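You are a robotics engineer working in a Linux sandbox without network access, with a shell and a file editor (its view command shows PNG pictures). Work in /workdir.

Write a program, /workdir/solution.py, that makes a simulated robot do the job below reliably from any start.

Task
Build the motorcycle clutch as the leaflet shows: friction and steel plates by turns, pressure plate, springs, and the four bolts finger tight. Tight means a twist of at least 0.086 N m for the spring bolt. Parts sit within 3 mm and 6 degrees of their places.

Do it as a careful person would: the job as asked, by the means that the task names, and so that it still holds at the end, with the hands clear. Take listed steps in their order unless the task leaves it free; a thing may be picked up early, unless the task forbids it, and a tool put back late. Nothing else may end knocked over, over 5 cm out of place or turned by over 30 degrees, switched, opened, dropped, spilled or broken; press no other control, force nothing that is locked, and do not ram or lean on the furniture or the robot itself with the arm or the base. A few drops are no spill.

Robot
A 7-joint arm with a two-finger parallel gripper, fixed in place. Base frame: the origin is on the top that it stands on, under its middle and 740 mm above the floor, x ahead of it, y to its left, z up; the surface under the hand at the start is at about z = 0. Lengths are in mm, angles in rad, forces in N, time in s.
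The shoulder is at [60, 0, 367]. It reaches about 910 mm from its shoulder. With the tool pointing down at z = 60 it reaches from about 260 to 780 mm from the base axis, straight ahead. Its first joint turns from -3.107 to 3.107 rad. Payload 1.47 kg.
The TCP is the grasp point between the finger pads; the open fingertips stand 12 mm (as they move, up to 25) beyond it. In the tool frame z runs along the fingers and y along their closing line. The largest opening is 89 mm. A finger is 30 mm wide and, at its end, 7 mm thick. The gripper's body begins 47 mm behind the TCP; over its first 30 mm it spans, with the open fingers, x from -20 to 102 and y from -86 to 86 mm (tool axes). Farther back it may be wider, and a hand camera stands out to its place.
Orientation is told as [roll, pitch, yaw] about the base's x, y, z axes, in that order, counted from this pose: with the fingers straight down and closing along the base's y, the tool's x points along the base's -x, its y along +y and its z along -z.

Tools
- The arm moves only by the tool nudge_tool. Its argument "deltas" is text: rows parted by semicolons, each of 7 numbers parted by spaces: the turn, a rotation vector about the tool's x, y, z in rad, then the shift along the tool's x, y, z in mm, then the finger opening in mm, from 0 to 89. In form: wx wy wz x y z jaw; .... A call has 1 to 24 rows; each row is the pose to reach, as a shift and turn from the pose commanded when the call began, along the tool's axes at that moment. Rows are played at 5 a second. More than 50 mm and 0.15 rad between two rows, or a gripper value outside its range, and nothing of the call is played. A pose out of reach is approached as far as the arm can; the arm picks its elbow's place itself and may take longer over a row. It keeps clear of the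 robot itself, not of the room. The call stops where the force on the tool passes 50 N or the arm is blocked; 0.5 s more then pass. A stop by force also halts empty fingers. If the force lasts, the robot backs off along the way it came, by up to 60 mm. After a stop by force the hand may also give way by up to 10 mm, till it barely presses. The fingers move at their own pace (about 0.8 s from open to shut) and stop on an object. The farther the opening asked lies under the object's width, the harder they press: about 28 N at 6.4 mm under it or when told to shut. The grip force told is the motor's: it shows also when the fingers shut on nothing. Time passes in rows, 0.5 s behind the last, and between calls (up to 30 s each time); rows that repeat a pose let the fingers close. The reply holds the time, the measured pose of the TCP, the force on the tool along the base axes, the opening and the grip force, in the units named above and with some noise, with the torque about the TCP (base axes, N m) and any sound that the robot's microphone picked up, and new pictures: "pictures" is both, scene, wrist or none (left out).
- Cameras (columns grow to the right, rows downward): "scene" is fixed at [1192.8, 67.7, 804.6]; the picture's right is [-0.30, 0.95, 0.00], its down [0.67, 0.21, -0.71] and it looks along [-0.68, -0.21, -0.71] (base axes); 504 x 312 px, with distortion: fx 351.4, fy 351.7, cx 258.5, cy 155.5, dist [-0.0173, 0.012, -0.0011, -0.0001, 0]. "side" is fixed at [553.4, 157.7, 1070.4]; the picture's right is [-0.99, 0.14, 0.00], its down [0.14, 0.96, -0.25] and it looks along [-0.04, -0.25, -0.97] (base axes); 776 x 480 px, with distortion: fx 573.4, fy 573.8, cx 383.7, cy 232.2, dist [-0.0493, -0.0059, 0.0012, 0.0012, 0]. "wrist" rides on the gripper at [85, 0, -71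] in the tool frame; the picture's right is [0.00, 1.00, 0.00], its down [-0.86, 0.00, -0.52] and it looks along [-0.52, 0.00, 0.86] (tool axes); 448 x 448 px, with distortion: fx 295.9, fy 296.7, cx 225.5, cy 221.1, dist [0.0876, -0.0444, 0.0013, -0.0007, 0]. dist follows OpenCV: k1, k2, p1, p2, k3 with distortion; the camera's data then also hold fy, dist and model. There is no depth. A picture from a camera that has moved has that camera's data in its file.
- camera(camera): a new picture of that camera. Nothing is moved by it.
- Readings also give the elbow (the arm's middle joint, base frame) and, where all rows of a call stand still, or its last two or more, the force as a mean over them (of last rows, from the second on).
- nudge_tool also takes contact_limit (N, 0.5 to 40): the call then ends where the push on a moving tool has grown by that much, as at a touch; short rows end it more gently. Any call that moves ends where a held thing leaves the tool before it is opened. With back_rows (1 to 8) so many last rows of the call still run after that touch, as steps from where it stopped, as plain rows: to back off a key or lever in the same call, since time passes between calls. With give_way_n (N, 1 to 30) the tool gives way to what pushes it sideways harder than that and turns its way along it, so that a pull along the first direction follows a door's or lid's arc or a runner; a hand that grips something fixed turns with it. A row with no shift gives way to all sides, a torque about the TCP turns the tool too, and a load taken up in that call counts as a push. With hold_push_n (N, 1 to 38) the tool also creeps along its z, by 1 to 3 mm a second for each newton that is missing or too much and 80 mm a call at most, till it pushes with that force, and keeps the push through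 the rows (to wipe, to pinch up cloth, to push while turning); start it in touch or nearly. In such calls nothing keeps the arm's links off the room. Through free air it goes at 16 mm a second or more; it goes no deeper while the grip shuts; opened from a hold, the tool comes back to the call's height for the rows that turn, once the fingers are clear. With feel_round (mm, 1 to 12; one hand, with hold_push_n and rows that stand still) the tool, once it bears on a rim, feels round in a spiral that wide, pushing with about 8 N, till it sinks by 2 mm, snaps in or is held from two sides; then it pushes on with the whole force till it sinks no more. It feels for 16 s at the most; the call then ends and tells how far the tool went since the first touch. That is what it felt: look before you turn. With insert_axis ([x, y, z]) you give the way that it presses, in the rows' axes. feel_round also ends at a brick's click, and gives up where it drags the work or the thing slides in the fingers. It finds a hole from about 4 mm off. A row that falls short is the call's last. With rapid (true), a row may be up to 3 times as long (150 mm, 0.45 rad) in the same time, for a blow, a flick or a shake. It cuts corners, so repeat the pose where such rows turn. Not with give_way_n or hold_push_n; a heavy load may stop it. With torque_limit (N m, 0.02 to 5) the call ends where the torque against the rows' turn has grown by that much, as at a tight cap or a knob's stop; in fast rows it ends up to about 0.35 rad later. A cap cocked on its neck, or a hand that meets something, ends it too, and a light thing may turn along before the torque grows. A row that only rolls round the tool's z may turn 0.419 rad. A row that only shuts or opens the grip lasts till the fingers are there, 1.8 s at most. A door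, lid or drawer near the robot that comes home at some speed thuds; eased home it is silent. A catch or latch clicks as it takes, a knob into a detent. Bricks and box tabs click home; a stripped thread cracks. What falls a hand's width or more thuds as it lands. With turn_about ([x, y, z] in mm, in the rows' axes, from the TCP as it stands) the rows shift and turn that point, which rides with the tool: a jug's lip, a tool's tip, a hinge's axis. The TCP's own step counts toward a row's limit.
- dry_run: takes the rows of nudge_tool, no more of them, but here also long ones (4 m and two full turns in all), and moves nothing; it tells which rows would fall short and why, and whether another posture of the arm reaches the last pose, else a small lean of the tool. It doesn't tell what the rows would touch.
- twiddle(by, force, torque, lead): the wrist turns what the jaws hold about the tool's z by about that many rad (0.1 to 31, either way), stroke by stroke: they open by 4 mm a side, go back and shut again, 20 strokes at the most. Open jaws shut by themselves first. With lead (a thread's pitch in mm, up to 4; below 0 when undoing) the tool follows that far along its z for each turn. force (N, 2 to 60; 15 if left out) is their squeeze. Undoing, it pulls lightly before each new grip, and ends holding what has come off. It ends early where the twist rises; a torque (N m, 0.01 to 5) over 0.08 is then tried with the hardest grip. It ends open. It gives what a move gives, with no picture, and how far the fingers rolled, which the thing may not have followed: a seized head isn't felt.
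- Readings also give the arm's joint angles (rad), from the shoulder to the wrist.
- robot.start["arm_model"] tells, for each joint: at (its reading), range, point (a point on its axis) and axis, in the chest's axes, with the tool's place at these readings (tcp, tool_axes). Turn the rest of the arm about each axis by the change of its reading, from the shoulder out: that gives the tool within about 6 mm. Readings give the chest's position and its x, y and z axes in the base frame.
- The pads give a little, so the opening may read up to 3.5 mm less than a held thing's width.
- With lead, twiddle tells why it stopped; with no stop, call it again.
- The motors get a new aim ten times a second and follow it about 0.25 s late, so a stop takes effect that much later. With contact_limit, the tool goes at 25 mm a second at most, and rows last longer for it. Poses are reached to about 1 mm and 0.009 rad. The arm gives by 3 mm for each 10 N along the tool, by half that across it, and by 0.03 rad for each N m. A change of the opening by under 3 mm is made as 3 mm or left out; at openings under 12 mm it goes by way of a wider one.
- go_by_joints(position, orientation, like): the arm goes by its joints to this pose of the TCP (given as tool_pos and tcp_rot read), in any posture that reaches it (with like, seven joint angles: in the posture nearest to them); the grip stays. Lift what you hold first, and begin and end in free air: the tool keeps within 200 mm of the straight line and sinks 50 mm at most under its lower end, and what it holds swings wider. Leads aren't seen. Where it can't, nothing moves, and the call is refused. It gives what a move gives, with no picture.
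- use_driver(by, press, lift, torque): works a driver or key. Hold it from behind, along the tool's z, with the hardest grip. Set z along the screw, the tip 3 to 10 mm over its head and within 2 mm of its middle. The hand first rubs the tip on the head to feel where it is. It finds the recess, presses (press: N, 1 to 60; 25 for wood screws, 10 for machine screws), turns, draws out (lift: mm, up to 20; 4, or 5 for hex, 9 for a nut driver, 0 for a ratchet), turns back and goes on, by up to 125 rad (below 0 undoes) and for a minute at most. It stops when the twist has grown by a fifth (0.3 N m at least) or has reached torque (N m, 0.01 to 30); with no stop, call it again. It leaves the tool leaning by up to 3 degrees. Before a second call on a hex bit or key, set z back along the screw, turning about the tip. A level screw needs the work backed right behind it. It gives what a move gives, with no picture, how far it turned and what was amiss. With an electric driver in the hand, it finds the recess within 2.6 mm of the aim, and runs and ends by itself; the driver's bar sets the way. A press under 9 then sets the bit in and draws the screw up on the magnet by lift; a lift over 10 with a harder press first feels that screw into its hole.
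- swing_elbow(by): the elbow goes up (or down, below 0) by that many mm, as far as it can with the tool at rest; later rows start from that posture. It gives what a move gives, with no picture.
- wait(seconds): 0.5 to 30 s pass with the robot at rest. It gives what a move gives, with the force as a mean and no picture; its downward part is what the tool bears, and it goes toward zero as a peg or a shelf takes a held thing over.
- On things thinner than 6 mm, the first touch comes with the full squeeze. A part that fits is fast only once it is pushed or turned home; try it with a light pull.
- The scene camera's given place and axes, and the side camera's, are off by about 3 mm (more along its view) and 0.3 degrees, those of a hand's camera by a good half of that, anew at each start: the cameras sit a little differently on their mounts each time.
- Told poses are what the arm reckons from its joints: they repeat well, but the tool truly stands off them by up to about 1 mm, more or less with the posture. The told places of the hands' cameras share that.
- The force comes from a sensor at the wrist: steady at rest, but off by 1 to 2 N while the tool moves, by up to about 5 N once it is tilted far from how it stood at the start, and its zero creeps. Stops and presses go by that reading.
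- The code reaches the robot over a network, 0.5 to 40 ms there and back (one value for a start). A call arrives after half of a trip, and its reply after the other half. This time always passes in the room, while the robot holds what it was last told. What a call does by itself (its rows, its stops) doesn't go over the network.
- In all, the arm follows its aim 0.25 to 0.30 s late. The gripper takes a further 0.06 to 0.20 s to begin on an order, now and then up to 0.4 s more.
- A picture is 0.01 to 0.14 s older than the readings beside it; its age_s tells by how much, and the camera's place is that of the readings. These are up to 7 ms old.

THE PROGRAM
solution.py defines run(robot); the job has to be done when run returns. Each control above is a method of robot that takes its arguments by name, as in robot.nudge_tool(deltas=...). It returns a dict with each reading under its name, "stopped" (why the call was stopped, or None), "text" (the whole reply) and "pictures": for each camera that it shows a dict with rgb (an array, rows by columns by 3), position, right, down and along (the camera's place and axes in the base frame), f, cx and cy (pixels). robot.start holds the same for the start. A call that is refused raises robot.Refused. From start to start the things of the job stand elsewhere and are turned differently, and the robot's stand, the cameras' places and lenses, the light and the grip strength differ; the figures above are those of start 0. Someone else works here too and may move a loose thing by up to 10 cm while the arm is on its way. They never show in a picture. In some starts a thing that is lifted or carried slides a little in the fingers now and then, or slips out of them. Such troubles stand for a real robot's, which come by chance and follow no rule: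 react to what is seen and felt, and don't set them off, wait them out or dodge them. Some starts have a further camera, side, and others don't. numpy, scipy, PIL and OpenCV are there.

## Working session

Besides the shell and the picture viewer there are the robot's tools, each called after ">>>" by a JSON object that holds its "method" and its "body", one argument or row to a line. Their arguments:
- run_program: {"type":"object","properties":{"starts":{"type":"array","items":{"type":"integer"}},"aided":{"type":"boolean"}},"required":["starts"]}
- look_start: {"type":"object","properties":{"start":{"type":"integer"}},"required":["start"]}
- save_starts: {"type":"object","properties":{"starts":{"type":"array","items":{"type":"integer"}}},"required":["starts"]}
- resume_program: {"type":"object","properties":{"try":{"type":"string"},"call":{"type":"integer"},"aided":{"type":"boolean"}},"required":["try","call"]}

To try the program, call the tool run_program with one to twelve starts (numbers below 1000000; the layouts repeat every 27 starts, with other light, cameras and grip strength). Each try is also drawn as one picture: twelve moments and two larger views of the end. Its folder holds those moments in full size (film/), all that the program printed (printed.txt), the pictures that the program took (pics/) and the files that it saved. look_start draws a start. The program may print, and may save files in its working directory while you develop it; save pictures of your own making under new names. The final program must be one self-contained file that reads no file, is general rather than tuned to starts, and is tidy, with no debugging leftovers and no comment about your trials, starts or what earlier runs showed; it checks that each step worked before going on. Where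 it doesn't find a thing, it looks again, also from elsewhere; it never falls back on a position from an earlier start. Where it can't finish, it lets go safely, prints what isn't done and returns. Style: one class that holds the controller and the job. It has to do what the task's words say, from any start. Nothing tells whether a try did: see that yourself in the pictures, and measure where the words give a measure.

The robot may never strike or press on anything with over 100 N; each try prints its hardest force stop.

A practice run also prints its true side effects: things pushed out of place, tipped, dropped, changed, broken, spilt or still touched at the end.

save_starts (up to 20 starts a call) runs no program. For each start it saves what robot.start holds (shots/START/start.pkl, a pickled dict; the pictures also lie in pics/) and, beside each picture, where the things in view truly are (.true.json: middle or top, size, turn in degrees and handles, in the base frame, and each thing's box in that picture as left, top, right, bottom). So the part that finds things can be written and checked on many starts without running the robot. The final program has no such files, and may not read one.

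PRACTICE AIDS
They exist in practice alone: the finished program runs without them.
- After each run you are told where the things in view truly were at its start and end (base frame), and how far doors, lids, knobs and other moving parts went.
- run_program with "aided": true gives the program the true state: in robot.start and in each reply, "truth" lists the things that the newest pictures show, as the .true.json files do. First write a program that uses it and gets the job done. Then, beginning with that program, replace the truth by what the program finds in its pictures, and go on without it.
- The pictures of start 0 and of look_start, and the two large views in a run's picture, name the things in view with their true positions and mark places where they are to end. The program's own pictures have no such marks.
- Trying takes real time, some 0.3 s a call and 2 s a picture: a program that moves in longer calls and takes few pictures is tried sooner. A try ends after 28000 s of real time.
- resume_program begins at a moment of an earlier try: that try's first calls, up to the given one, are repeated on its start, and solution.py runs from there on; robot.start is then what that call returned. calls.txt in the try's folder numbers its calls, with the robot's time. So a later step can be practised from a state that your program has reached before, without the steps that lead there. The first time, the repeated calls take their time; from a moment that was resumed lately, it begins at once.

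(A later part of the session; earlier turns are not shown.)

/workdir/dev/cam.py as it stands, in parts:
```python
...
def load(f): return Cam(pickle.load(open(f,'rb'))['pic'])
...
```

>>> {"method": "run_program", "body": {
  "starts": [1,3,4,5,8,10,13,17,20,22,23,26],
  "aided": true
}}

```text
start 1: the program crashed; ended at 44 s after 36 calls; force stops 0; side effects: none; picture: runs/009_start1/film.png
truly, at the start (base frame, mm): friction plate middle [246.0, -256.0, 18.0], turned -45.0 degrees; steel plate middle [508.0, -517.0, 17.0], turned -45.0 degrees; friction plate middle [359.0, -143.0, 18.0], turned -45.0 degrees; steel plate middle [610.0, -423.0, 17.0], turned -45.0 degrees; friction plate middle [137.0, -146.0, 18.0], turned -45.0 degrees; steel plate middle [611.0, -623.0, 17.0], turned -47.0 degrees; friction plate middle [250.0, -33.0, 18.0], turned -45.0 degrees; pressure plate middle [707.0, -524.0, 18.0], turned -38.0 degrees; clutch spring middle [370.0, -304.0, 11.0], turned 145.0 degrees; clutch spring middle [332.0, -347.0, 17.0], turned -61.0 degrees; clutch spring middle [469.0, -408.0, 11.0], turned -74.0 degrees; clutch spring middle [401.0, -445.0, 17.0], turned 82.0 degrees; spring bolt middle [287.0, -370.0, 14.0], turned -45.0 degrees; spring bolt middle [285.0, -426.0, 9.0], turned -133.0 degrees; spring bolt middle [328.0, -474.0, 11.0], turned -97.0 degrees; spring bolt middle [390.0, -515.0, 11.0], turned 161.0 degrees
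truly, at the end (base frame, mm): friction plate middle [246.0, -256.0, 18.0], turned -45.0 degrees; steel plate middle [508.0, -517.0, 17.0], turned -45.0 degrees; friction plate middle [359.0, -143.0, 18.0], turned -45.0 degrees; steel plate middle [610.0, -423.0, 17.0], turned -45.0 degrees; friction plate middle [137.0, -146.0, 18.0], turned -45.0 degrees; steel plate middle [611.0, -623.0, 17.0], turned -47.0 degrees; friction plate middle [250.0, -33.0, 18.0], turned -45.0 degrees; pressure plate middle [707.0, -524.0, 18.0], turned -38.0 degrees; clutch spring middle [370.0, -304.0, 11.0], turned 145.0 degrees; clutch spring middle [332.0, -347.0, 17.0], turned -61.0 degrees; clutch spring middle [469.0, -408.0, 11.0], turned -74.0 degrees; clutch spring middle [401.0, -445.0, 17.0], turned 82.0 degrees; spring bolt middle [287.0, -370.0, 14.0], turned -45.0 degrees; spring bolt middle [285.0, -426.0, 9.0], turned -133.0 degrees; spring bolt middle [328.0, -474.0, 11.0], turned -97.0 degrees; spring bolt middle [390.0, -515.0, 11.0], turned 161.0 degrees
B [ 476.04193693 -287.68912319   -0.        ] 494.99999999999994
  ik [-0.   -0.8  -0.    2.58  0.    0.76 -0.  ] 0.0
  ik [-0.6  -0.01 -0.    2.61  0.    0.04 -0.  ] 0.0
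  ik [-0.47  0.37 -0.1   2.09 -0.18  0.71  1.75] 0.0
  ik [-0.61  0.36  0.    2.2   0.    0.49 -0.  ] 0.0
  ik [-0.74  0.37  0.1   2.09  0.18  0.71 -1.75] 0.0
  ik [-0.55  0.18  0.    2.21  0.    0.75 -2.46] 0.0
  ik [-0.64  0.26  0.    2.18  0.    0.7   2.48] 0.0
  ik [-1.04  0.06  0.13  2.5   0.96  0.16 -1.23] 0.0
  ik [-0.77  0.32  0.    1.98  0.    0.2  -0.  ] 0.0
Traceback (most recent call last):
  File "solution.py", line 134, in run
    go(*b.view_pose(c,420,np.arctan2(c[1],c[0]-60)+pi,0.35 if r<500 else 0.65),f'board{k}')
    ~~^^^^^^^^^^^^^^^^^^^^^^^^^^^^^^^^^^^^^^^^^^^^^^^^^^^^^^^^^^^^^^^^^^^^^^^^^^^^^^^^^^^^^
  File "solution.py", line 123, in go
    jump(b,p,R); b.move(p,R); snap(tag)
    ~~~~^^^^^^^
  File "solution.py", line 98, in jump
    d = b.take(b.r.go_by_joints(position=[float(v) for v in p], orientation=[float(v) for v in R2rpy(R)], like=[float(v) for v in q]))
               ~~~~~~~~~~~~~~~~^^^^^^^^^^^^^^^^^^^^^^^^^^^^^^^^^^^^^^^^^^^^^^^^^^^^^^^^^^^^^^^^^^^^^^^^^^^^^^^^^^^^^^^^^^^^^^^^^^^^^^
Refused: it found no way there; nothing moved

start 3: the program ran to its end; ended at 64 s after 56 calls; force stops 0; side effects: none; picture: runs/009_start3/film.png
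truly, at the start (base frame, mm): friction plate middle [695.0, 157.0, 18.0], turned 180.0 degrees; steel plate middle [313.0, 158.0, 17.0], turned -176.0 degrees; friction plate middle [695.0, -3.0, 18.0], turned 180.0 degrees; steel plate middle [325.0, -3.0, 17.0], turned 180.0 degrees; friction plate middle [850.0, 157.0, 18.0], turned 180.0 degrees; steel plate middle [170.0, 157.0, 17.0], turned 180.0 degrees; friction plate middle [850.0, -3.0, 18.0], turned 180.0 degrees; pressure plate middle [189.0, -8.0, 18.0], turned -174.0 degrees; clutch spring middle [563.0, 154.0, 17.0], turned -59.0 degrees; clutch spring middle [491.0, 145.0, 17.0], turned -93.0 degrees; clutch spring middle [432.0, 123.0, 11.0], turned 49.0 degrees; clutch spring middle [426.0, 67.0, 8.0], turned -92.0 degrees; spring bolt middle [573.0, 257.0, 11.0], turned 99.0 degrees; spring bolt middle [612.0, 249.0, 11.0], turned 59.0 degrees; spring bolt middle [485.0, 209.0, 14.0], turned 180.0 degrees; spring bolt middle [445.0, 251.0, 11.0], turned 50.0 degrees
truly, at the end (base frame, mm): friction plate middle [695.0, 157.0, 18.0], turned 180.0 degrees; steel plate middle [313.0, 158.0, 17.0], turned -176.0 degrees; friction plate middle [695.0, -3.0, 18.0], turned 180.0 degrees; steel plate middle [325.0, -3.0, 17.0], turned 180.0 degrees; friction plate middle [850.0, 157.0, 18.0], turned 180.0 degrees; steel plate middle [170.0, 157.0, 17.0], turned 180.0 degrees; friction plate middle [850.0, -3.0, 18.0], turned 180.0 degrees; pressure plate middle [189.0, -8.0, 18.0], turned -174.0 degrees; clutch spring middle [563.0, 154.0, 17.0], turned -59.0 degrees; clutch spring middle [491.0, 145.0, 17.0], turned -93.0 degrees; clutch spring middle [432.0, 123.0, 11.0], turned 49.0 degrees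; clutch spring middle [426.0, 67.0, 8.0], turned -92.0 degrees; spring bolt middle [573.0, 257.0, 11.0], turned 99.0 degrees; spring bolt middle [612.0, 249.0, 11.0], turned 59.0 degrees; spring bolt middle [485.0, 209.0, 14.0], turned 180.0 degrees; spring bolt middle [445.0, 251.0, 11.0], turned 50.0 degrees
B [510.  17.   0.] 360.0
  ik [-0.   -0.8  -0.    2.58  0.    0.76 -0.  ] 0.0
  ik [ 0.04 -0.18 -0.    2.8   0.    0.02 -0.  ] 0.0
  ik [ 0.16  0.22 -0.08  2.3  -0.22  0.64  1.79] 0.0
  ik [ 0.04  0.22 -0.    2.41 -0.    0.41 -0.  ] 0.0
  ik [-0.08  0.22  0.08  2.3   0.22  0.64 -1.79] 0.0
  ik [ 0.1   0.02 -0.    2.42 -0.    0.71 -2.45] 0.0
  ik [-0.    0.11 -0.    2.39 -0.    0.64  2.47] 0.0
  ik [ 0.39  0.02 -0.03  2.55 -1.01  0.18  1.29] 0.0
  ik [ 0.42 -1.11 -0.    2.97  0.    0.94 -0.  ] 0.0
  ik [ 0.14  0.2  -0.    2.14 -0.    0.15 -0.  ] 0.0
  ik [ 0.27  0.54 -0.    1.96 -0.    0.64  0.87] 0.0
  ik [ 0.32  0.54 -0.    1.96 -0.    0.64 -0.87] 0.0
  ik [ 0.14  0.2  -0.    2.56 -0.    0.38  0.86] 0.0
  ik [ 0.22  0.2  -0.    2.56 -0.    0.38 -0.86] 0.0
  ik [ 0.43  0.42 -0.    2.18 -0.    0.54  0.87] 0.0
  ik [ 0.49  0.42 -0.    2.18 -0.    0.54 -0.87] 0.0

start 4: the program ran to its end; ended at 73 s after 62 calls; force stops 0; side effects: none; picture: runs/009_start4/film.png
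truly, at the start (base frame, mm): friction plate middle [695.0, 257.0, 18.0], turned 180.0 degrees; steel plate middle [319.0, 265.0, 17.0], turned 179.0 degrees; friction plate middle [695.0, 97.0, 18.0], turned 180.0 degrees; steel plate middle [325.0, 97.0, 17.0], turned 180.0 degrees; friction plate middle [850.0, 257.0, 18.0], turned 180.0 degrees; steel plate middle [167.0, 258.0, 17.0], turned 179.0 degrees; friction plate middle [850.0, 97.0, 18.0], turned 180.0 degrees; pressure plate middle [193.0, 123.0, 18.0], turned 175.0 degrees; clutch spring middle [589.0, 208.0, 8.0], turned -22.0 degrees; clutch spring middle [513.0, 213.0, 8.0], turned -14.0 degrees; clutch spring middle [478.0, 200.0, 11.0], turned -89.0 degrees; clutch spring middle [424.0, 226.0, 8.0], turned -90.0 degrees; spring bolt middle [589.0, 287.0, 17.0], turned 79.0 degrees; spring bolt middle [599.0, 347.0, 11.0], turned 1.0 degrees; spring bolt middle [477.0, 351.0, 9.0], turned -92.0 degrees; spring bolt middle [420.0, 340.0, 11.0], turned -180.0 degrees
truly, at the end (base frame, mm): friction plate middle [695.0, 257.0, 18.0], turned 180.0 degrees; steel plate middle [319.0, 265.0, 17.0], turned 179.0 degrees; friction plate middle [695.0, 97.0, 18.0], turned 180.0 degrees; steel plate middle [325.0, 97.0, 17.0], turned 180.0 degrees; friction plate middle [850.0, 257.0, 18.0], turned 180.0 degrees; steel plate middle [167.0, 258.0, 17.0], turned 179.0 degrees; friction plate middle [850.0, 97.0, 18.0], turned 180.0 degrees; pressure plate middle [193.0, 123.0, 18.0], turned 175.0 degrees; clutch spring middle [589.0, 208.0, 8.0], turned -22.0 degrees; clutch spring middle [513.0, 213.0, 8.0], turned -14.0 degrees; clutch spring middle [478.0, 200.0, 11.0], turned -89.0 degrees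; clutch spring middle [424.0, 226.0, 8.0], turned -90.0 degrees; spring bolt middle [589.0, 287.0, 17.0], turned 79.0 degrees; spring bolt middle [599.0, 347.0, 11.0], turned 1.0 degrees; spring bolt middle [477.0, 351.0, 9.0], turned -92.0 degrees; spring bolt middle [420.0, 340.0, 11.0], turned -180.0 degrees
B [510. 117.   0.] 360.0
  ik [ 0.   -0.8   0.    2.58 -0.    0.76  0.  ] 0.0
  ik [ 0.25 -0.13  0.    2.75 -0.    0.03  0.  ] 0.0
  ik [ 0.38  0.26 -0.09  2.25 -0.21  0.65  1.78] 0.0
  ik [ 0.25  0.25 -0.    2.36 -0.    0.43  0.  ] 0.0
  ik [ 0.13  0.26  0.09  2.25  0.21  0.65 -1.78] 0.0
  ik [ 0.32  0.06 -0.    2.36 -0.    0.72 -2.45] 0.0
  ik [ 0.22  0.15 -0.    2.34 -0.    0.65  2.47] 0.0
  ik [ 0.89  0.15 -0.35  2.43 -0.77  0.13  1.04] 0.0
  ik [ 0.73 -0.81  0.    2.85 -0.    0.75  0.  ] 0.0
  ik [ 0.28  0.26 -0.    2.06 -0.    0.17  0.  ] 0.0
  ik [ 0.35  0.67 -0.    1.77 -0.    0.71  0.87] 0.0
  ik [ 0.4   0.67 -0.    1.77 -0.    0.71 -0.87] 0.0
  ik [ 0.41  0.49 -0.    2.07 -0.    0.58  0.87] 0.0
  ik [ 0.47  0.49 -0.    2.07 -0.    0.58 -0.87] 0.0
  ik [ 0.52  0.33 -0.    2.36 -0.    0.46  0.87] 0.0
  ik [ 0.59  0.33 -0.    2.36 -0.    0.46 -0.87] 0.0
  ik [ 0.67  0.6  -0.    1.88 -0.    0.66  0.87] 0.0
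  ik [ 0.73  0.6  -0.    1.88 -0.    0.66 -0.87] 0.0

start 5: the program ran to its end; ended at 64 s after 56 calls; force stops 0; side effects: none; picture: runs/009_start5/film.png
truly, at the start (base frame, mm): friction plate middle [673.0, -239.0, 18.0], turned 135.0 degrees; steel plate middle [412.0, 23.0, 17.0], turned 135.0 degrees; friction plate middle [562.0, -351.0, 18.0], turned 135.0 degrees; steel plate middle [298.0, -91.0, 17.0], turned 135.0 degrees; friction plate middle [783.0, -349.0, 18.0], turned 135.0 degrees; steel plate middle [321.0, 123.0, 17.0], turned 136.0 degrees; friction plate middle [670.0, -462.0, 18.0], turned 135.0 degrees; pressure plate middle [202.0, 22.0, 18.0], turned 131.0 degrees; clutch spring middle [557.0, -177.0, 8.0], turned -47.0 degrees; clutch spring middle [550.0, -125.0, 17.0], turned 133.0 degrees; clutch spring middle [484.0, -72.0, 17.0], turned -68.0 degrees; clutch spring middle [504.0, -140.0, 11.0], turned -57.0 degrees; spring bolt middle [668.0, -93.0, 11.0], turned 112.0 degrees; spring bolt middle [597.0, -89.0, 14.0], turned 135.0 degrees; spring bolt middle [561.0, -54.0, 14.0], turned 135.0 degrees; spring bolt middle [557.0, -9.0, 11.0], turned -142.0 degrees
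truly, at the end (base frame, mm): friction plate middle [673.0, -239.0, 18.0], turned 135.0 degrees; steel plate middle [412.0, 23.0, 17.0], turned 135.0 degrees; friction plate middle [562.0, -351.0, 18.0], turned 135.0 degrees; steel plate middle [298.0, -91.0, 17.0], turned 135.0 degrees; friction plate middle [783.0, -349.0, 18.0], turned 135.0 degrees; steel plate middle [321.0, 123.0, 17.0], turned 136.0 degrees; friction plate middle [670.0, -462.0, 18.0], turned 135.0 degrees; pressure plate middle [202.0, 22.0, 18.0], turned 131.0 degrees; clutch spring middle [557.0, -177.0, 8.0], turned -47.0 degrees; clutch spring middle [550.0, -125.0, 17.0], turned 133.0 degrees; clutch spring middle [484.0, -72.0, 17.0], turned -68.0 degrees; clutch spring middle [504.0, -140.0, 11.0], turned -57.0 degrees; spring bolt middle [668.0, -93.0, 11.0], turned 112.0 degrees; spring bolt middle [597.0, -89.0, 14.0], turned 135.0 degrees; spring bolt middle [561.0, -54.0, 14.0], turned 135.0 degrees; spring bolt middle [557.0, -9.0, 11.0], turned -142.0 degrees
B [ 444.45806307 -206.81087681    0.        ] 315.0
  ik [-0.   -0.8  -0.    2.58  0.    0.76 -0.  ] 0.0
  ik [-0.49 -0.23 -0.    2.85  0.    0.02 -0.  ] 0.0
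  ik [-0.38  0.18 -0.07  2.36 -0.24  0.62  1.81] 0.0
  ik [-0.49  0.18  0.    2.46  0.    0.4  -0.  ] 0.0
  ik [-0.61  0.18  0.07  2.36  0.24  0.62 -1.81] 0.0
  ik [-0.43 -0.03 -0.    2.47  0.    0.7  -2.45] 0.0
  ik [-0.54  0.07  0.    2.44  0.    0.63  2.47] 0.0
  ik [-0.02  0.09 -0.19  2.48 -0.92  0.15  1.17] 0.0
  ik [ 0.04 -0.89 -0.    2.89  0.    0.8  -0.  ] 0.0
  ik [-0.48  0.18  0.    2.17  0.    0.14 -0.  ] 0.0
  ik [-0.37  0.56  0.    1.96  0.    0.62  0.87] 0.0
  ik [-0.32  0.56  0.    1.96  0.    0.62 -0.87] 0.0
  ik [-0.34  0.4   0.    2.22  0.    0.52  0.87] 0.0
  ik [-0.27  0.4   0.    2.22  0.    0.52 -0.87] 0.0
  ik [-0.14  0.49  0.    2.06  0.    0.59  0.87] 0.0
  ik [-0.08  0.49  0.    2.06  0.    0.59 -0.87] 0.0

start 8: the program ran to its end; ended at 69 s after 56 calls; force stops 0; side effects: none; picture: runs/009_start8/film.png
truly, at the start (base frame, mm): friction plate middle [355.0, -7.0, 18.0], turned 0.0 degrees; steel plate middle [749.0, -11.0, 17.0], turned 2.0 degrees; friction plate middle [355.0, 153.0, 18.0], turned 0.0 degrees; steel plate middle [726.0, 159.0, 17.0], turned 3.0 degrees; friction plate middle [200.0, -7.0, 18.0], turned 0.0 degrees; steel plate middle [880.0, -7.0, 17.0], turned 0.0 degrees; friction plate middle [200.0, 153.0, 18.0], turned 0.0 degrees; pressure plate middle [881.0, 134.0, 18.0], turned 0.0 degrees; clutch spring middle [481.0, 31.0, 11.0], turned 149.0 degrees; clutch spring middle [502.0, -13.0, 17.0], turned -4.0 degrees; clutch spring middle [529.0, 48.0, 11.0], turned -116.0 degrees; clutch spring middle [603.0, 43.0, 11.0], turned 75.0 degrees; spring bolt middle [394.0, -105.0, 11.0], turned -117.0 degrees; spring bolt middle [515.0, -59.0, 14.0], turned 0.0 degrees; spring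 bolt middle [565.0, -59.0, 14.0], turned 0.0 degrees; spring bolt middle [660.0, -98.0, 11.0], turned -14.0 degrees
truly, at the end (base frame, mm): friction plate middle [355.0, -7.0, 18.0], turned 0.0 degrees; steel plate middle [749.0, -11.0, 17.0], turned 2.0 degrees; friction plate middle [355.0, 153.0, 18.0], turned 0.0 degrees; steel plate middle [726.0, 159.0, 17.0], turned 3.0 degrees; friction plate middle [200.0, -7.0, 18.0], turned 0.0 degrees; steel plate middle [880.0, -7.0, 17.0], turned 0.0 degrees; friction plate middle [200.0, 153.0, 18.0], turned 0.0 degrees; pressure plate middle [881.0, 134.0, 18.0], turned 0.0 degrees; clutch spring middle [481.0, 31.0, 11.0], turned 149.0 degrees; clutch spring middle [502.0, -13.0, 17.0], turned -4.0 degrees; clutch spring middle [529.0, 48.0, 11.0], turned -116.0 degrees; clutch spring middle [603.0, 43.0, 11.0], turned 75.0 degrees; spring bolt middle [394.0, -105.0, 11.0], turned -117.0 degrees; spring bolt middle [515.0, -59.0, 14.0], turned 0.0 degrees; spring bolt middle [565.0, -59.0, 14.0], turned 0.0 degrees; spring bolt middle [660.0, -98.0, 11.0], turned -14.0 degrees
B [540. 133.  -0.] 180.0
  ik [ 0.   -0.8   0.    2.58 -0.    0.76  0.  ] 0.0
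  ik [ 0.27 -0.03  0.    2.64 -0.    0.04  0.  ] 0.0
  ik [ 0.4   0.34 -0.1   2.12 -0.18  0.7   1.76] 0.0
  ik [0.27 0.34 0.   2.23 0.   0.48 0.  ] 0.0
  ik [ 0.14  0.34  0.1   2.12  0.18  0.7  -1.76] 0.0
  ik [ 0.33  0.16  0.    2.24  0.    0.75 -2.46] 0.0
  ik [0.23 0.24 0.   2.21 0.   0.69 2.48] 0.0
  ik [-0.02  0.   -0.01  2.57  1.02  0.17 -1.29] 0.0
  ik [ 0.08  0.27 -0.    2.04 -0.    0.18  0.  ] 0.0
  ik [ 0.21 -1.02  0.    2.94 -0.    0.88  0.  ] 0.0
  ik [0.04 0.3  0.   2.38 0.   0.46 0.87] 0.0
  ik [ 0.11  0.3   0.    2.38  0.    0.46 -0.87] 0.0
  ik [0.05 0.6  0.   1.88 0.   0.66 0.87] 0.0
  ik [ 0.11  0.6   0.    1.88  0.    0.66 -0.87] 0.0
  ik [-0.14  0.5   0.    2.04  0.    0.6   0.87] 0.0
  ik [-0.09  0.5   0.    2.04  0.    0.6  -0.87] 0.0

start 10: the program ran to its end; ended at 64 s after 56 calls; force stops 0; side effects: none; picture: runs/009_start10/film.png
truly, at the start (base frame, mm): friction plate middle [673.0, -239.0, 18.0], turned 135.0 degrees; steel plate middle [412.0, 23.0, 17.0], turned 135.0 degrees; friction plate middle [560.0, -352.0, 18.0], turned 135.0 degrees; steel plate middle [292.0, -84.0, 17.0], turned 131.0 degrees; friction plate middle [783.0, -349.0, 18.0], turned 135.0 degrees; steel plate middle [302.0, 132.0, 17.0], turned 135.0 degrees; friction plate middle [670.0, -462.0, 18.0], turned 135.0 degrees; pressure plate middle [216.0, 30.0, 18.0], turned 137.0 degrees; clutch spring middle [568.0, -195.0, 8.0], turned -32.0 degrees; clutch spring middle [558.0, -96.0, 17.0], turned -104.0 degrees; clutch spring middle [521.0, -158.0, 11.0], turned -143.0 degrees; clutch spring middle [464.0, -88.0, 8.0], turned -48.0 degrees; spring bolt middle [666.0, -117.0, 11.0], turned 166.0 degrees; spring bolt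 middle [641.0, -90.0, 11.0], turned 149.0 degrees; spring bolt middle [590.0, -6.0, 11.0], turned -66.0 degrees; spring bolt middle [526.0, -18.0, 14.0], turned 135.0 degrees
truly, at the end (base frame, mm): friction plate middle [673.0, -239.0, 18.0], turned 135.0 degrees; steel plate middle [412.0, 23.0, 17.0], turned 135.0 degrees; friction plate middle [560.0, -352.0, 18.0], turned 135.0 degrees; steel plate middle [292.0, -84.0, 17.0], turned 131.0 degrees; friction plate middle [783.0, -349.0, 18.0], turned 135.0 degrees; steel plate middle [302.0, 132.0, 17.0], turned 135.0 degrees; friction plate middle [670.0, -462.0, 18.0], turned 135.0 degrees; pressure plate middle [216.0, 30.0, 18.0], turned 137.0 degrees; clutch spring middle [568.0, -195.0, 8.0], turned -32.0 degrees; clutch spring middle [558.0, -96.0, 17.0], turned -104.0 degrees; clutch spring middle [521.0, -158.0, 11.0], turned -143.0 degrees; clutch spring middle [464.0, -88.0, 8.0], turned -48.0 degrees; spring bolt middle [666.0, -117.0, 11.0], turned 166.0 degrees; spring bolt middle [641.0, -90.0, 11.0], turned 149.0 degrees; spring bolt middle [590.0, -6.0, 11.0], turned -66.0 degrees; spring bolt middle [526.0, -18.0, 14.0], turned 135.0 degrees
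B [ 443.45806307 -207.31087681    0.        ] 315.0
  ik [ 0.   -0.8   0.    2.58 -0.    0.76  0.  ] 0.0
  ik [-0.5  -0.23  0.    2.85 -0.    0.03  0.  ] 0.0
  ik [-0.38  0.18 -0.07  2.36 -0.24  0.63  1.81] 0.0
  ik [-0.5   0.18 -0.    2.46 -0.    0.4   0.  ] 0.0
  ik [-0.61  0.18  0.07  2.36  0.24  0.62 -1.81] 0.0
  ik [-0.43 -0.03  0.    2.47 -0.    0.7  -2.45] 0.0
  ik [-0.54  0.07 -0.    2.44 -0.    0.63  2.47] 0.0
  ik [-0.03  0.08 -0.18  2.49 -0.93  0.15  1.18] 0.0
  ik [ 0.04 -0.9   0.    2.89 -0.    0.8   0.  ] 0.0
  ik [-0.48  0.18 -0.    2.18 -0.    0.14  0.  ] 0.0
  ik [-0.39  0.6   0.    1.88  0.    0.66  0.87] 0.0
  ik [-0.34  0.6   0.    1.88  0.    0.66 -0.87] 0.0
  ik [-0.25  0.29  0.    2.41  0.    0.44  0.87] 0.0
  ik [-0.18  0.29  0.    2.41  0.    0.44 -0.86] 0.0
  ik [-0.04  0.56  0.    1.95  0.    0.64  0.87] 0.0
  ik [ 0.02  0.56  0.    1.95  0.    0.64 -0.87] 0.0

start 13: the program ran to its end; ended at 65 s after 56 calls; force stops 0; side effects: none; picture: runs/009_start13/film.png
truly, at the start (base frame, mm): friction plate middle [695.0, 257.0, 18.0], turned -180.0 degrees; steel plate middle [322.0, 251.0, 17.0], turned 178.0 degrees; friction plate middle [695.0, 97.0, 18.0], turned -180.0 degrees; steel plate middle [325.0, 97.0, 17.0], turned -180.0 degrees; friction plate middle [850.0, 257.0, 18.0], turned -180.0 degrees; steel plate middle [170.0, 257.0, 17.0], turned -180.0 degrees; friction plate middle [850.0, 97.0, 18.0], turned -180.0 degrees; pressure plate middle [183.0, 125.0, 18.0], turned 175.0 degrees; clutch spring middle [572.0, 276.0, 17.0], turned -102.0 degrees; clutch spring middle [520.0, 219.0, 11.0], turned 85.0 degrees; clutch spring middle [474.0, 250.0, 17.0], turned -15.0 degrees; clutch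 spring middle [440.0, 277.0, 17.0], turned 85.0 degrees; spring bolt middle [585.0, 309.0, 14.0], turned -180.0 degrees; spring bolt middle [535.0, 309.0, 14.0], turned -180.0 degrees; spring bolt middle [461.0, 346.0, 11.0], turned 83.0 degrees; spring bolt middle [393.0, 351.0, 11.0], turned 153.0 degrees
truly, at the end (base frame, mm): friction plate middle [695.0, 257.0, 18.0], turned -180.0 degrees; steel plate middle [322.0, 251.0, 17.0], turned 178.0 degrees; friction plate middle [695.0, 97.0, 18.0], turned -180.0 degrees; steel plate middle [325.0, 97.0, 17.0], turned -180.0 degrees; friction plate middle [850.0, 257.0, 18.0], turned -180.0 degrees; steel plate middle [170.0, 257.0, 17.0], turned -180.0 degrees; friction plate middle [850.0, 97.0, 18.0], turned -180.0 degrees; pressure plate middle [183.0, 125.0, 18.0], turned 175.0 degrees; clutch spring middle [572.0, 276.0, 17.0], turned -102.0 degrees; clutch spring middle [520.0, 219.0, 11.0], turned 85.0 degrees; clutch spring middle [474.0, 250.0, 17.0], turned -15.0 degrees; clutch spring middle [440.0, 277.0, 17.0], turned 85.0 degrees; spring bolt middle [585.0, 309.0, 14.0], turned -180.0 degrees; spring bolt middle [535.0, 309.0, 14.0], turned -180.0 degrees; spring bolt middle [461.0, 346.0, 11.0], turned 83.0 degrees; spring bolt middle [393.0, 351.0, 11.0], turned 153.0 degrees
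B [510. 117.   0.] 360.0
  ik [ 0.   -0.8   0.    2.58 -0.    0.76 -0.  ] 0.0
  ik [ 0.25 -0.13 -0.    2.75  0.    0.03 -0.  ] 0.0
  ik [ 0.38  0.26 -0.09  2.25 -0.21  0.65  1.78] 0.0
  ik [ 0.25  0.25  0.    2.36  0.    0.43 -0.  ] 0.0
  ik [ 0.13  0.26  0.09  2.25  0.21  0.65 -1.78] 0.0
  ik [ 0.32  0.06 -0.    2.36 -0.    0.72 -2.45] 0.0
  ik [ 0.22  0.15 -0.    2.34 -0.    0.65  2.47] 0.0
  ik [ 0.89  0.15 -0.35  2.43 -0.77  0.13  1.04] 0.0
  ik [ 0.73 -0.81  0.    2.85 -0.    0.75 -0.  ] 0.0
  ik [ 0.28  0.26  0.    2.06  0.    0.17 -0.  ] 0.0
  ik [0.47 0.69 0.   1.7  0.   0.75 0.88] 0.0
  ik [ 0.52  0.69  0.    1.7   0.    0.75 -0.88] 0.0
  ik [0.6  0.4  0.   2.2  0.   0.55 0.87] 0.0
  ik [ 0.66  0.4   0.    2.2   0.    0.55 -0.87] 0.0
  ik [0.68 0.56 0.   1.95 0.   0.64 0.87] 0.0
  ik [ 0.74  0.56  0.    1.95  0.    0.64 -0.87] 0.0

start 17: the program ran to its end; ended at 64 s after 56 calls; force stops 0; side effects: none; picture: runs/009_start17/film.png
truly, at the start (base frame, mm): friction plate middle [673.0, -168.0, 18.0], turned 135.0 degrees; steel plate middle [412.0, 93.0, 17.0], turned 135.0 degrees; friction plate middle [560.0, -281.0, 18.0], turned 135.0 degrees; steel plate middle [298.0, -20.0, 17.0], turned 135.0 degrees; friction plate middle [783.0, -278.0, 18.0], turned 135.0 degrees; steel plate middle [309.0, 187.0, 17.0], turned 132.0 degrees; friction plate middle [670.0, -391.0, 18.0], turned 135.0 degrees; pressure plate middle [216.0, 81.0, 18.0], turned 135.0 degrees; clutch spring middle [558.0, -134.0, 8.0], turned -86.0 degrees; clutch spring middle [573.0, -71.0, 17.0], turned 119.0 degrees; clutch spring middle [520.0, -60.0, 11.0], turned -39.0 degrees; clutch spring middle [507.0, -6.0, 17.0], turned -154.0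 degrees; spring bolt middle [632.0, -54.0, 14.0], turned 135.0 degrees; spring bolt middle [597.0, -18.0, 14.0], turned 135.0 degrees; spring bolt middle [561.0, 17.0, 14.0], turned 135.0 degrees; spring bolt middle [560.0, 71.0, 11.0], turned -109.0 degrees
truly, at the end (base frame, mm): friction plate middle [673.0, -168.0, 18.0], turned 135.0 degrees; steel plate middle [412.0, 93.0, 17.0], turned 135.0 degrees; friction plate middle [560.0, -281.0, 18.0], turned 135.0 degrees; steel plate middle [298.0, -20.0, 17.0], turned 135.0 degrees; friction plate middle [783.0, -278.0, 18.0], turned 135.0 degrees; steel plate middle [309.0, 187.0, 17.0], turned 132.0 degrees; friction plate middle [670.0, -391.0, 18.0], turned 135.0 degrees; pressure plate middle [216.0, 81.0, 18.0], turned 135.0 degrees; clutch spring middle [558.0, -134.0, 8.0], turned -86.0 degrees; clutch spring middle [573.0, -71.0, 17.0], turned 119.0 degrees; clutch spring middle [520.0, -60.0, 11.0], turned -39.0 degrees; clutch spring middle [507.0, -6.0, 17.0], turned -154.0 degrees; spring bolt middle [632.0, -54.0, 14.0], turned 135.0 degrees; spring bolt middle [597.0, -18.0, 14.0], turned 135.0 degrees; spring bolt middle [561.0, 17.0, 14.0], turned 135.0 degrees; spring bolt middle [560.0, 71.0, 11.0], turned -109.0 degrees
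B [ 443.45806307 -136.31087681    0.        ] 315.0
  ik [ 0.   -0.8   0.    2.58 -0.    0.76  0.  ] 0.0
  ik [-0.34 -0.34  0.    2.94 -0.    0.04  0.  ] 0.0
  ik [-0.26  0.1  -0.04  2.46 -0.26  0.6   1.83] 0.0
  ik [-0.34  0.11 -0.    2.57 -0.    0.37  0.  ] 0.0
  ik [-0.43  0.1   0.04  2.46  0.26  0.6  -1.83] 0.0
  ik [-0.27 -0.12  0.    2.57 -0.    0.69 -2.44] 0.0
  ik [-0.39 -0.01  0.    2.55 -0.    0.61  2.47] 0.0
  ik [ 0.06  0.06 -0.14  2.51 -0.95  0.14  1.18] 0.0
  ik [ 0.29 -0.84  0.    2.86 -0.    0.77  0.  ] 0.0
  ik [-0.38  0.09 -0.    2.29 -0.    0.11  0.  ] 0.0
  ik [-0.29  0.53 -0.    2.01 -0.    0.6   0.87] 0.0
  ik [-0.23  0.53 -0.    2.01 -0.    0.6  -0.87] 0.0
  ik [-0.05  0.34 -0.    2.29 -0.    0.51  0.87] 0.0
  ik [ 0.02  0.34 -0.    2.29 -0.    0.51 -0.87] 0.0
  ik [ 0.01  0.48 -0.    2.07 -0.    0.59  0.87] 0.0
  ik [ 0.06  0.48 -0.    2.07 -0.    0.59 -0.87] 0.0

start 20: the program ran to its end; ended at 69 s after 62 calls; force stops 0; side effects: none; picture: runs/009_start20/film.png
truly, at the start (base frame, mm): friction plate middle [708.0, -133.0, 18.0], turned 135.0 degrees; steel plate middle [438.0, 137.0, 17.0], turned 137.0 degrees; friction plate middle [595.0, -246.0, 18.0], turned 135.0 degrees; steel plate middle [316.0, 33.0, 17.0], turned 129.0 degrees; friction plate middle [818.0, -243.0, 18.0], turned 135.0 degrees; steel plate middle [342.0, 232.0, 17.0], turned 135.0 degrees; friction plate middle [705.0, -356.0, 18.0], turned 135.0 degrees; pressure plate middle [228.0, 133.0, 18.0], turned 134.0 degrees; clutch spring middle [615.0, -37.0, 17.0], turned 128.0 degrees; clutch spring middle [589.0, -64.0, 11.0], turned 160.0 degrees; clutch spring middle [546.0, 17.0, 17.0], turned 131.0 degrees; clutch spring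 middle [502.0, 57.0, 17.0], turned 144.0 degrees; spring bolt middle [713.0, -6.0, 9.0], turned -49.0 degrees; spring bolt middle [600.0, 4.0, 17.0], turned -113.0 degrees; spring bolt middle [610.0, 83.0, 11.0], turned 71.0 degrees; spring bolt middle [510.0, 190.0, 11.0], turned -26.0 degrees
truly, at the end (base frame, mm): friction plate middle [708.0, -133.0, 18.0], turned 135.0 degrees; steel plate middle [438.0, 137.0, 17.0], turned 137.0 degrees; friction plate middle [595.0, -246.0, 18.0], turned 135.0 degrees; steel plate middle [316.0, 33.0, 17.0], turned 129.0 degrees; friction plate middle [818.0, -243.0, 18.0], turned 135.0 degrees; steel plate middle [342.0, 232.0, 17.0], turned 135.0 degrees; friction plate middle [705.0, -356.0, 18.0], turned 135.0 degrees; pressure plate middle [228.0, 133.0, 18.0], turned 134.0 degrees; clutch spring middle [615.0, -37.0, 17.0], turned 128.0 degrees; clutch spring middle [589.0, -64.0, 11.0], turned 160.0 degrees; clutch spring middle [546.0, 17.0, 17.0], turned 131.0 degrees; clutch spring middle [502.0, 57.0, 17.0], turned 144.0 degrees; spring bolt middle [713.0, -6.0, 9.0], turned -49.0 degrees; spring bolt middle [600.0, 4.0, 17.0], turned -113.0 degrees; spring bolt middle [610.0, 83.0, 11.0], turned 71.0 degrees; spring bolt middle [510.0, 190.0, 11.0], turned -26.0 degrees
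B [ 478.45806307 -101.31087681    0.        ] 315.0
  ik [ 0.   -0.8  -0.    2.58  0.    0.76  0.  ] 0.0
  ik [-0.24 -0.25 -0.    2.87  0.    0.03  0.  ] 0.0
  ik [-0.13  0.17 -0.07  2.38 -0.24  0.62  1.81] 0.0
  ik [-0.24  0.17  0.    2.48  0.    0.39  0.  ] 0.0
  ik [-0.34  0.17  0.07  2.38  0.24  0.62 -1.81] 0.0
  ik [-0.17 -0.04 -0.    2.49  0.    0.7  -2.45] 0.0
  ik [-0.28  0.05  0.    2.46  0.    0.62  2.47] 0.0
  ik [ 0.43  0.16 -0.43  2.43 -0.65  0.1   0.89] 0.0
  ik [ 0.36 -0.62 -0.    2.75  0.    0.67  0.  ] 0.0
  ik [-0.31  0.15  0.    2.21  0.    0.13  0.  ] 0.0
  ik [-0.09  0.62  0.    1.83  0.    0.7   0.87] 0.0
  ik [-0.04  0.62  0.    1.83  0.    0.7  -0.87] 0.0
  ik [0.1  0.34 0.   2.29 0.   0.51 0.87] 0.0
  ik [ 0.16  0.34  0.    2.29  0.    0.51 -0.87] 0.0
  ik [-0.03  0.94  0.    1.27  0.    0.93  0.88] 0.0
  ik [ 0.01  0.94  0.    1.27  0.    0.93 -0.88] 0.0
  ik [0.12 0.63 0.   1.82 0.   0.69 0.87] 0.0
  ik [ 0.18  0.63  0.    1.82  0.    0.69 -0.87] 0.0

start 22: the program ran to its end; ended at 83 s after 74 calls; force stops 0; side effects: none; picture: runs/009_start22/film.png
truly, at the start (base frame, mm): friction plate middle [695.0, 157.0, 18.0], turned 180.0 degrees; steel plate middle [320.0, 160.0, 17.0], turned 175.0 degrees; friction plate middle [695.0, -3.0, 18.0], turned 180.0 degrees; steel plate middle [325.0, -3.0, 17.0], turned 180.0 degrees; friction plate middle [850.0, 157.0, 18.0], turned 180.0 degrees; steel plate middle [170.0, 157.0, 17.0], turned 180.0 degrees; friction plate middle [850.0, -3.0, 18.0], turned 180.0 degrees; pressure plate middle [192.0, 5.0, 18.0], turned -177.0 degrees; clutch spring middle [586.0, 142.0, 17.0], turned 7.0 degrees; clutch spring middle [538.0, 116.0, 8.0], turned 4.0 degrees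; clutch spring middle [464.0, 107.0, 8.0], turned 4.0 degrees; clutch spring middle [413.0, 110.0, 11.0], turned -65.0 degrees; spring bolt middle [662.0, 248.0, 11.0], turned 61.0 degrees; spring bolt middle [520.0, 249.0, 9.0], turned -92.0 degrees; spring bolt middle [485.0, 209.0, 14.0], turned 180.0 degrees; spring bolt middle [416.0, 255.0, 11.0], turned 119.0 degrees
truly, at the end (base frame, mm): friction plate middle [695.0, 157.0, 18.0], turned 180.0 degrees; steel plate middle [320.0, 160.0, 17.0], turned 175.0 degrees; friction plate middle [695.0, -3.0, 18.0], turned 180.0 degrees; steel plate middle [325.0, -3.0, 17.0], turned 180.0 degrees; friction plate middle [850.0, 157.0, 18.0], turned 180.0 degrees; steel plate middle [170.0, 157.0, 17.0], turned 180.0 degrees; friction plate middle [850.0, -3.0, 18.0], turned 180.0 degrees; pressure plate middle [192.0, 5.0, 18.0], turned -177.0 degrees; clutch spring middle [586.0, 142.0, 17.0], turned 7.0 degrees; clutch spring middle [538.0, 116.0, 8.0], turned 4.0 degrees; clutch spring middle [464.0, 107.0, 8.0], turned 4.0 degrees; clutch spring middle [413.0, 110.0, 11.0], turned -65.0 degrees; spring bolt middle [662.0, 248.0, 11.0], turned 61.0 degrees; spring bolt middle [520.0, 249.0, 9.0], turned -92.0 degrees; spring bolt middle [485.0, 209.0, 14.0], turned 180.0 degrees; spring bolt middle [416.0, 255.0, 11.0], turned 119.0 degrees
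B [510.  17.   0.] 360.0
  ik [-0.   -0.8  -0.    2.58  0.    0.76 -0.  ] 0.0
  ik [ 0.04 -0.18 -0.    2.8   0.    0.02 -0.  ] 0.0
  ik [ 0.16  0.22 -0.08  2.3  -0.22  0.64  1.79] 0.0
  ik [ 0.04  0.22  0.    2.41  0.    0.41 -0.  ] 0.0
  ik [-0.08  0.22  0.08  2.3   0.22  0.64 -1.79] 0.0
  ik [ 0.1   0.02  0.    2.42  0.    0.71 -2.45] 0.0
  ik [-0.    0.11  0.    2.39  0.    0.64  2.47] 0.0
  ik [ 0.38  0.02 -0.03  2.55 -1.01  0.18  1.29] 0.0
  ik [ 0.41 -1.12 -0.    2.97  0.    0.94 -0.  ] 0.0
  ik [ 0.14  0.2   0.    2.14  0.    0.15 -0.  ] 0.0
  ik [ 0.24  0.59 -0.    1.88 -0.    0.68  0.87] 0.0
  ik [ 0.29  0.59 -0.    1.88 -0.    0.68 -0.87] 0.0
  ik [ 0.21  0.47 -0.    2.11 -0.    0.56  0.87] 0.0
  ik [ 0.27  0.47 -0.    2.11 -0.    0.56 -0.87] 0.0
  ik [ 0.22  0.3  -0.    2.4  -0.    0.44  0.86] 0.0
  ik [ 0.29  0.3  -0.    2.4  -0.    0.44 -0.87] 0.0
  ik [ 0.26  0.18 -0.    2.57 -0.    0.39  0.86] 0.0
  ik [ 0.34  0.18 -0.    2.57 -0.    0.39 -0.86] 0.0
  ik [ 0.47  0.55 -0.    1.98 -0.    0.62  0.87] 0.0
  ik [ 0.52  0.55 -0.    1.98 -0.    0.62 -0.87] 0.0
  ik [ 0.43  0.41 -0.    2.18 -0.    0.54  0.87] 0.0
  ik [ 0.49  0.41 -0.    2.18 -0.    0.54 -0.87] 0.0

start 23: the program ran to its end; ended at 72 s after 62 calls; force stops 0; side effects: none; picture: runs/009_start23/film.png
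truly, at the start (base frame, mm): friction plate middle [695.0, 257.0, 18.0], turned 180.0 degrees; steel plate middle [310.0, 264.0, 17.0], turned -179.0 degrees; friction plate middle [695.0, 97.0, 18.0], turned 180.0 degrees; steel plate middle [325.0, 97.0, 17.0], turned 180.0 degrees; friction plate middle [850.0, 257.0, 18.0], turned 180.0 degrees; steel plate middle [173.0, 240.0, 17.0], turned 178.0 degrees; friction plate middle [850.0, 97.0, 18.0], turned 180.0 degrees; pressure plate middle [193.0, 90.0, 18.0], turned -177.0 degrees; clutch spring middle [603.0, 247.0, 17.0], turned -138.0 degrees; clutch spring middle [540.0, 240.0, 17.0], turned 116.0 degrees; clutch spring middle [464.0, 201.0, 11.0], turned -72.0 degrees; clutch spring middle [449.0, 260.0, 17.0], turned -171.0 degrees; spring bolt middle [585.0, 309.0, 14.0], turned 180.0 degrees; spring bolt middle [572.0, 354.0, 11.0], turned -42.0 degrees; spring bolt middle [454.0, 347.0, 11.0], turned 131.0 degrees; spring bolt middle [412.0, 350.0, 9.0], turned -82.0 degrees
truly, at the end (base frame, mm): friction plate middle [695.0, 257.0, 18.0], turned 180.0 degrees; steel plate middle [310.0, 264.0, 17.0], turned -179.0 degrees; friction plate middle [695.0, 97.0, 18.0], turned 180.0 degrees; steel plate middle [325.0, 97.0, 17.0], turned 180.0 degrees; friction plate middle [850.0, 257.0, 18.0], turned 180.0 degrees; steel plate middle [173.0, 240.0, 17.0], turned 178.0 degrees; friction plate middle [850.0, 97.0, 18.0], turned 180.0 degrees; pressure plate middle [193.0, 90.0, 18.0], turned -177.0 degrees; clutch spring middle [603.0, 247.0, 17.0], turned -138.0 degrees; clutch spring middle [540.0, 240.0, 17.0], turned 116.0 degrees; clutch spring middle [464.0, 201.0, 11.0], turned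 -72.0 degrees; clutch spring middle [449.0, 260.0, 17.0], turned -171.0 degrees; spring bolt middle [585.0, 309.0, 14.0], turned 180.0 degrees; spring bolt middle [572.0, 354.0, 11.0], turned -42.0 degrees; spring bolt middle [454.0, 347.0, 11.0], turned 131.0 degrees; spring bolt middle [412.0, 350.0, 9.0], turned -82.0 degrees
B [510. 117.   0.] 360.0
  ik [-0.   -0.8  -0.    2.58  0.    0.76 -0.  ] 0.0
  ik [ 0.25 -0.13 -0.    2.75  0.    0.02 -0.  ] 0.0
  ik [ 0.38  0.26 -0.09  2.25 -0.21  0.65  1.78] 0.0
  ik [ 0.25  0.25  0.    2.36  0.    0.43 -0.  ] 0.0
  ik [ 0.13  0.26  0.09  2.25  0.21  0.65 -1.78] 0.0
  ik [ 0.32  0.06  0.    2.36  0.    0.72 -2.45] 0.0
  ik [0.22 0.15 0.   2.34 0.   0.65 2.47] 0.0
  ik [ 0.89  0.15 -0.36  2.43 -0.76  0.13  1.04] 0.0
  ik [ 0.73 -0.81 -0.    2.85  0.    0.75 -0.  ] 0.0
  ik [ 0.28  0.26  0.    2.06  0.    0.17 -0.  ] 0.0
  ik [ 0.4   0.73 -0.    1.62 -0.    0.79  0.88] 0.0
  ik [ 0.45  0.73 -0.    1.62 -0.    0.79 -0.88] 0.0
  ik [ 0.56  0.39 -0.    2.21 -0.    0.54  0.87] 0.0
  ik [ 0.62  0.39 -0.    2.21 -0.    0.54 -0.87] 0.0
  ik [ 0.69  0.55 -0.    1.97 -0.    0.63  0.87] 0.0
  ik [ 0.75  0.55 -0.    1.97 -0.    0.63 -0.87] 0.0
  ik [ 0.75  0.48 -0.    2.09 -0.    0.57  0.87] 0.0
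  ik [ 0.81  0.48 -0.    2.09 -0.    0.57 -0.87] 0.0

start 26: the program ran to its end; ended at 76 s after 68 calls; force stops 0; side effects: none; picture: runs/009_start26/film.png
truly, at the start (base frame, mm): friction plate middle [682.0, 257.0, 18.0], turned -177.0 degrees; steel plate middle [319.0, 254.0, 17.0], turned -175.0 degrees; friction plate middle [695.0, 97.0, 18.0], turned 180.0 degrees; steel plate middle [315.0, 103.0, 17.0], turned -179.0 degrees; friction plate middle [850.0, 257.0, 18.0], turned 180.0 degrees; steel plate middle [170.0, 257.0, 17.0], turned 180.0 degrees; friction plate middle [850.0, 97.0, 18.0], turned 180.0 degrees; pressure plate middle [176.0, 111.0, 18.0], turned 173.0 degrees; clutch spring middle [585.0, 261.0, 17.0], turned 180.0 degrees; clutch spring middle [545.0, 213.0, 8.0], turned -173.0 degrees; clutch spring middle [476.0, 275.0, 17.0], turned -158.0 degrees; clutch spring middle [435.0, 244.0, 17.0], turned 31.0 degrees; spring bolt middle [585.0, 309.0, 14.0], turned 180.0 degrees; spring bolt middle [535.0, 309.0, 14.0], turned 180.0 degrees; spring bolt middle [512.0, 357.0, 11.0], turned 67.0 degrees; spring bolt middle [403.0, 326.0, 11.0], turned -8.0 degrees
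truly, at the end (base frame, mm): friction plate middle [682.0, 257.0, 18.0], turned -177.0 degrees; steel plate middle [319.0, 254.0, 17.0], turned -175.0 degrees; friction plate middle [695.0, 97.0, 18.0], turned 180.0 degrees; steel plate middle [315.0, 103.0, 17.0], turned -179.0 degrees; friction plate middle [850.0, 257.0, 18.0], turned 180.0 degrees; steel plate middle [170.0, 257.0, 17.0], turned 180.0 degrees; friction plate middle [850.0, 97.0, 18.0], turned 180.0 degrees; pressure plate middle [176.0, 111.0, 18.0], turned 173.0 degrees; clutch spring middle [585.0, 261.0, 17.0], turned 180.0 degrees; clutch spring middle [545.0, 213.0, 8.0], turned -173.0 degrees; clutch spring middle [476.0, 275.0, 17.0], turned -158.0 degrees; clutch spring middle [435.0, 244.0, 17.0], turned 31.0 degrees; spring bolt middle [585.0, 309.0, 14.0], turned 180.0 degrees; spring bolt middle [535.0, 309.0, 14.0], turned 180.0 degrees; spring bolt middle [512.0, 357.0, 11.0], turned 67.0 degrees; spring bolt middle [403.0, 326.0, 11.0], turned -8.0 degrees
B [510. 117.   0.] 360.0
  ik [ 0.   -0.8   0.    2.58 -0.    0.76  0.  ] 0.0
  ik [ 0.25 -0.13  0.    2.75 -0.    0.02  0.  ] 0.0
  ik [ 0.38  0.26 -0.09  2.25 -0.21  0.65  1.78] 0.0
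  ik [ 0.25  0.26 -0.    2.36 -0.    0.43  0.  ] 0.0
  ik [ 0.13  0.26  0.09  2.25  0.21  0.65 -1.78] 0.0
  ik [ 0.32  0.06  0.    2.36  0.    0.72 -2.45] 0.0
  ik [0.22 0.15 0.   2.34 0.   0.65 2.47] 0.0
  ik [ 0.89  0.15 -0.36  2.43 -0.77  0.13  1.04] 0.0
  ik [ 0.73 -0.81 -0.    2.85  0.    0.75 -0.  ] 0.0
  ik [ 0.28  0.26 -0.    2.06 -0.    0.17  0.  ] 0.0
  ik [0.44 0.7  0.   1.68 0.   0.77 0.88] 0.0
  ik [ 0.49  0.7   0.    1.68  0.    0.77 -0.88] 0.0
  ik [0.39 0.57 0.   1.95 0.   0.63 0.87] 0.0
  ik [ 0.44  0.57  0.    1.95  0.    0.63 -0.87] 0.0
  ik [ 0.54  0.35 -0.    2.29 -0.    0.51  0.87] 0.0
  ik [ 0.61  0.35 -0.    2.29 -0.    0.51 -0.87] 0.0
  ik [0.64 0.68 0.   1.73 0.   0.73 0.87] 0.0
  ik [ 0.69  0.68  0.    1.73  0.    0.73 -0.87] 0.0
  ik [ 0.73  0.42 -0.    2.18 -0.    0.53  0.87] 0.0
  ik [ 0.79  0.42 -0.    2.18 -0.    0.53 -0.87] 0.0
```

```bash
cd /workdir; cat > dev/pk.py <<'EOF'
import sys, cv2, numpy as np, pickle
out, cols, sc = sys.argv[1], int(sys.argv[2]), float(sys.argv[3])
ims=[]
for f in sys.argv[4:]:
    crop=None
    if '@' in f:
        f,c=f.split('@'); crop=list(map(int,c.split(',')))
    im=pickle.load(open(f,'rb'))['pic']['rgb'][:,:,::-1] if f.endswith('pkl') else cv2.imread(f)
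    if crop: im=im[crop[1]:crop[3],crop[0]:crop[2]]
    im=cv2.resize(im,None,fx=sc,fy=sc,interpolation=cv2.INTER_CUBIC if sc>1 else cv2.INTER_AREA)
    cv2.putText(im,'/'.join(f.split('/')[-2:])[4:-4],(3,14),0,0.45,(0,255,255),1)
    ims.append(im)
H=max(i.shape[0] for i in ims); W=max(i.shape[1] for i in ims)
ims=[cv2.copyMakeBorder(i,0,H-i.shape[0],0,W-i.shape[1],0) for i in ims]
while len(ims)%cols: ims.append(ims[0]*0)
cv2.imwrite(out,np.vstack([np.hstack(ims[i:i+cols]) for i in range(0,len(ims),cols)]))
EOF
python3 dev/pk.py v/m.png 4 0.9 runs/009_start*/first.pkl; python3 dev/pk.py v/m2.png 4 0.9 runs/009_start*/rack.pkl
```

```text
(no output)
```

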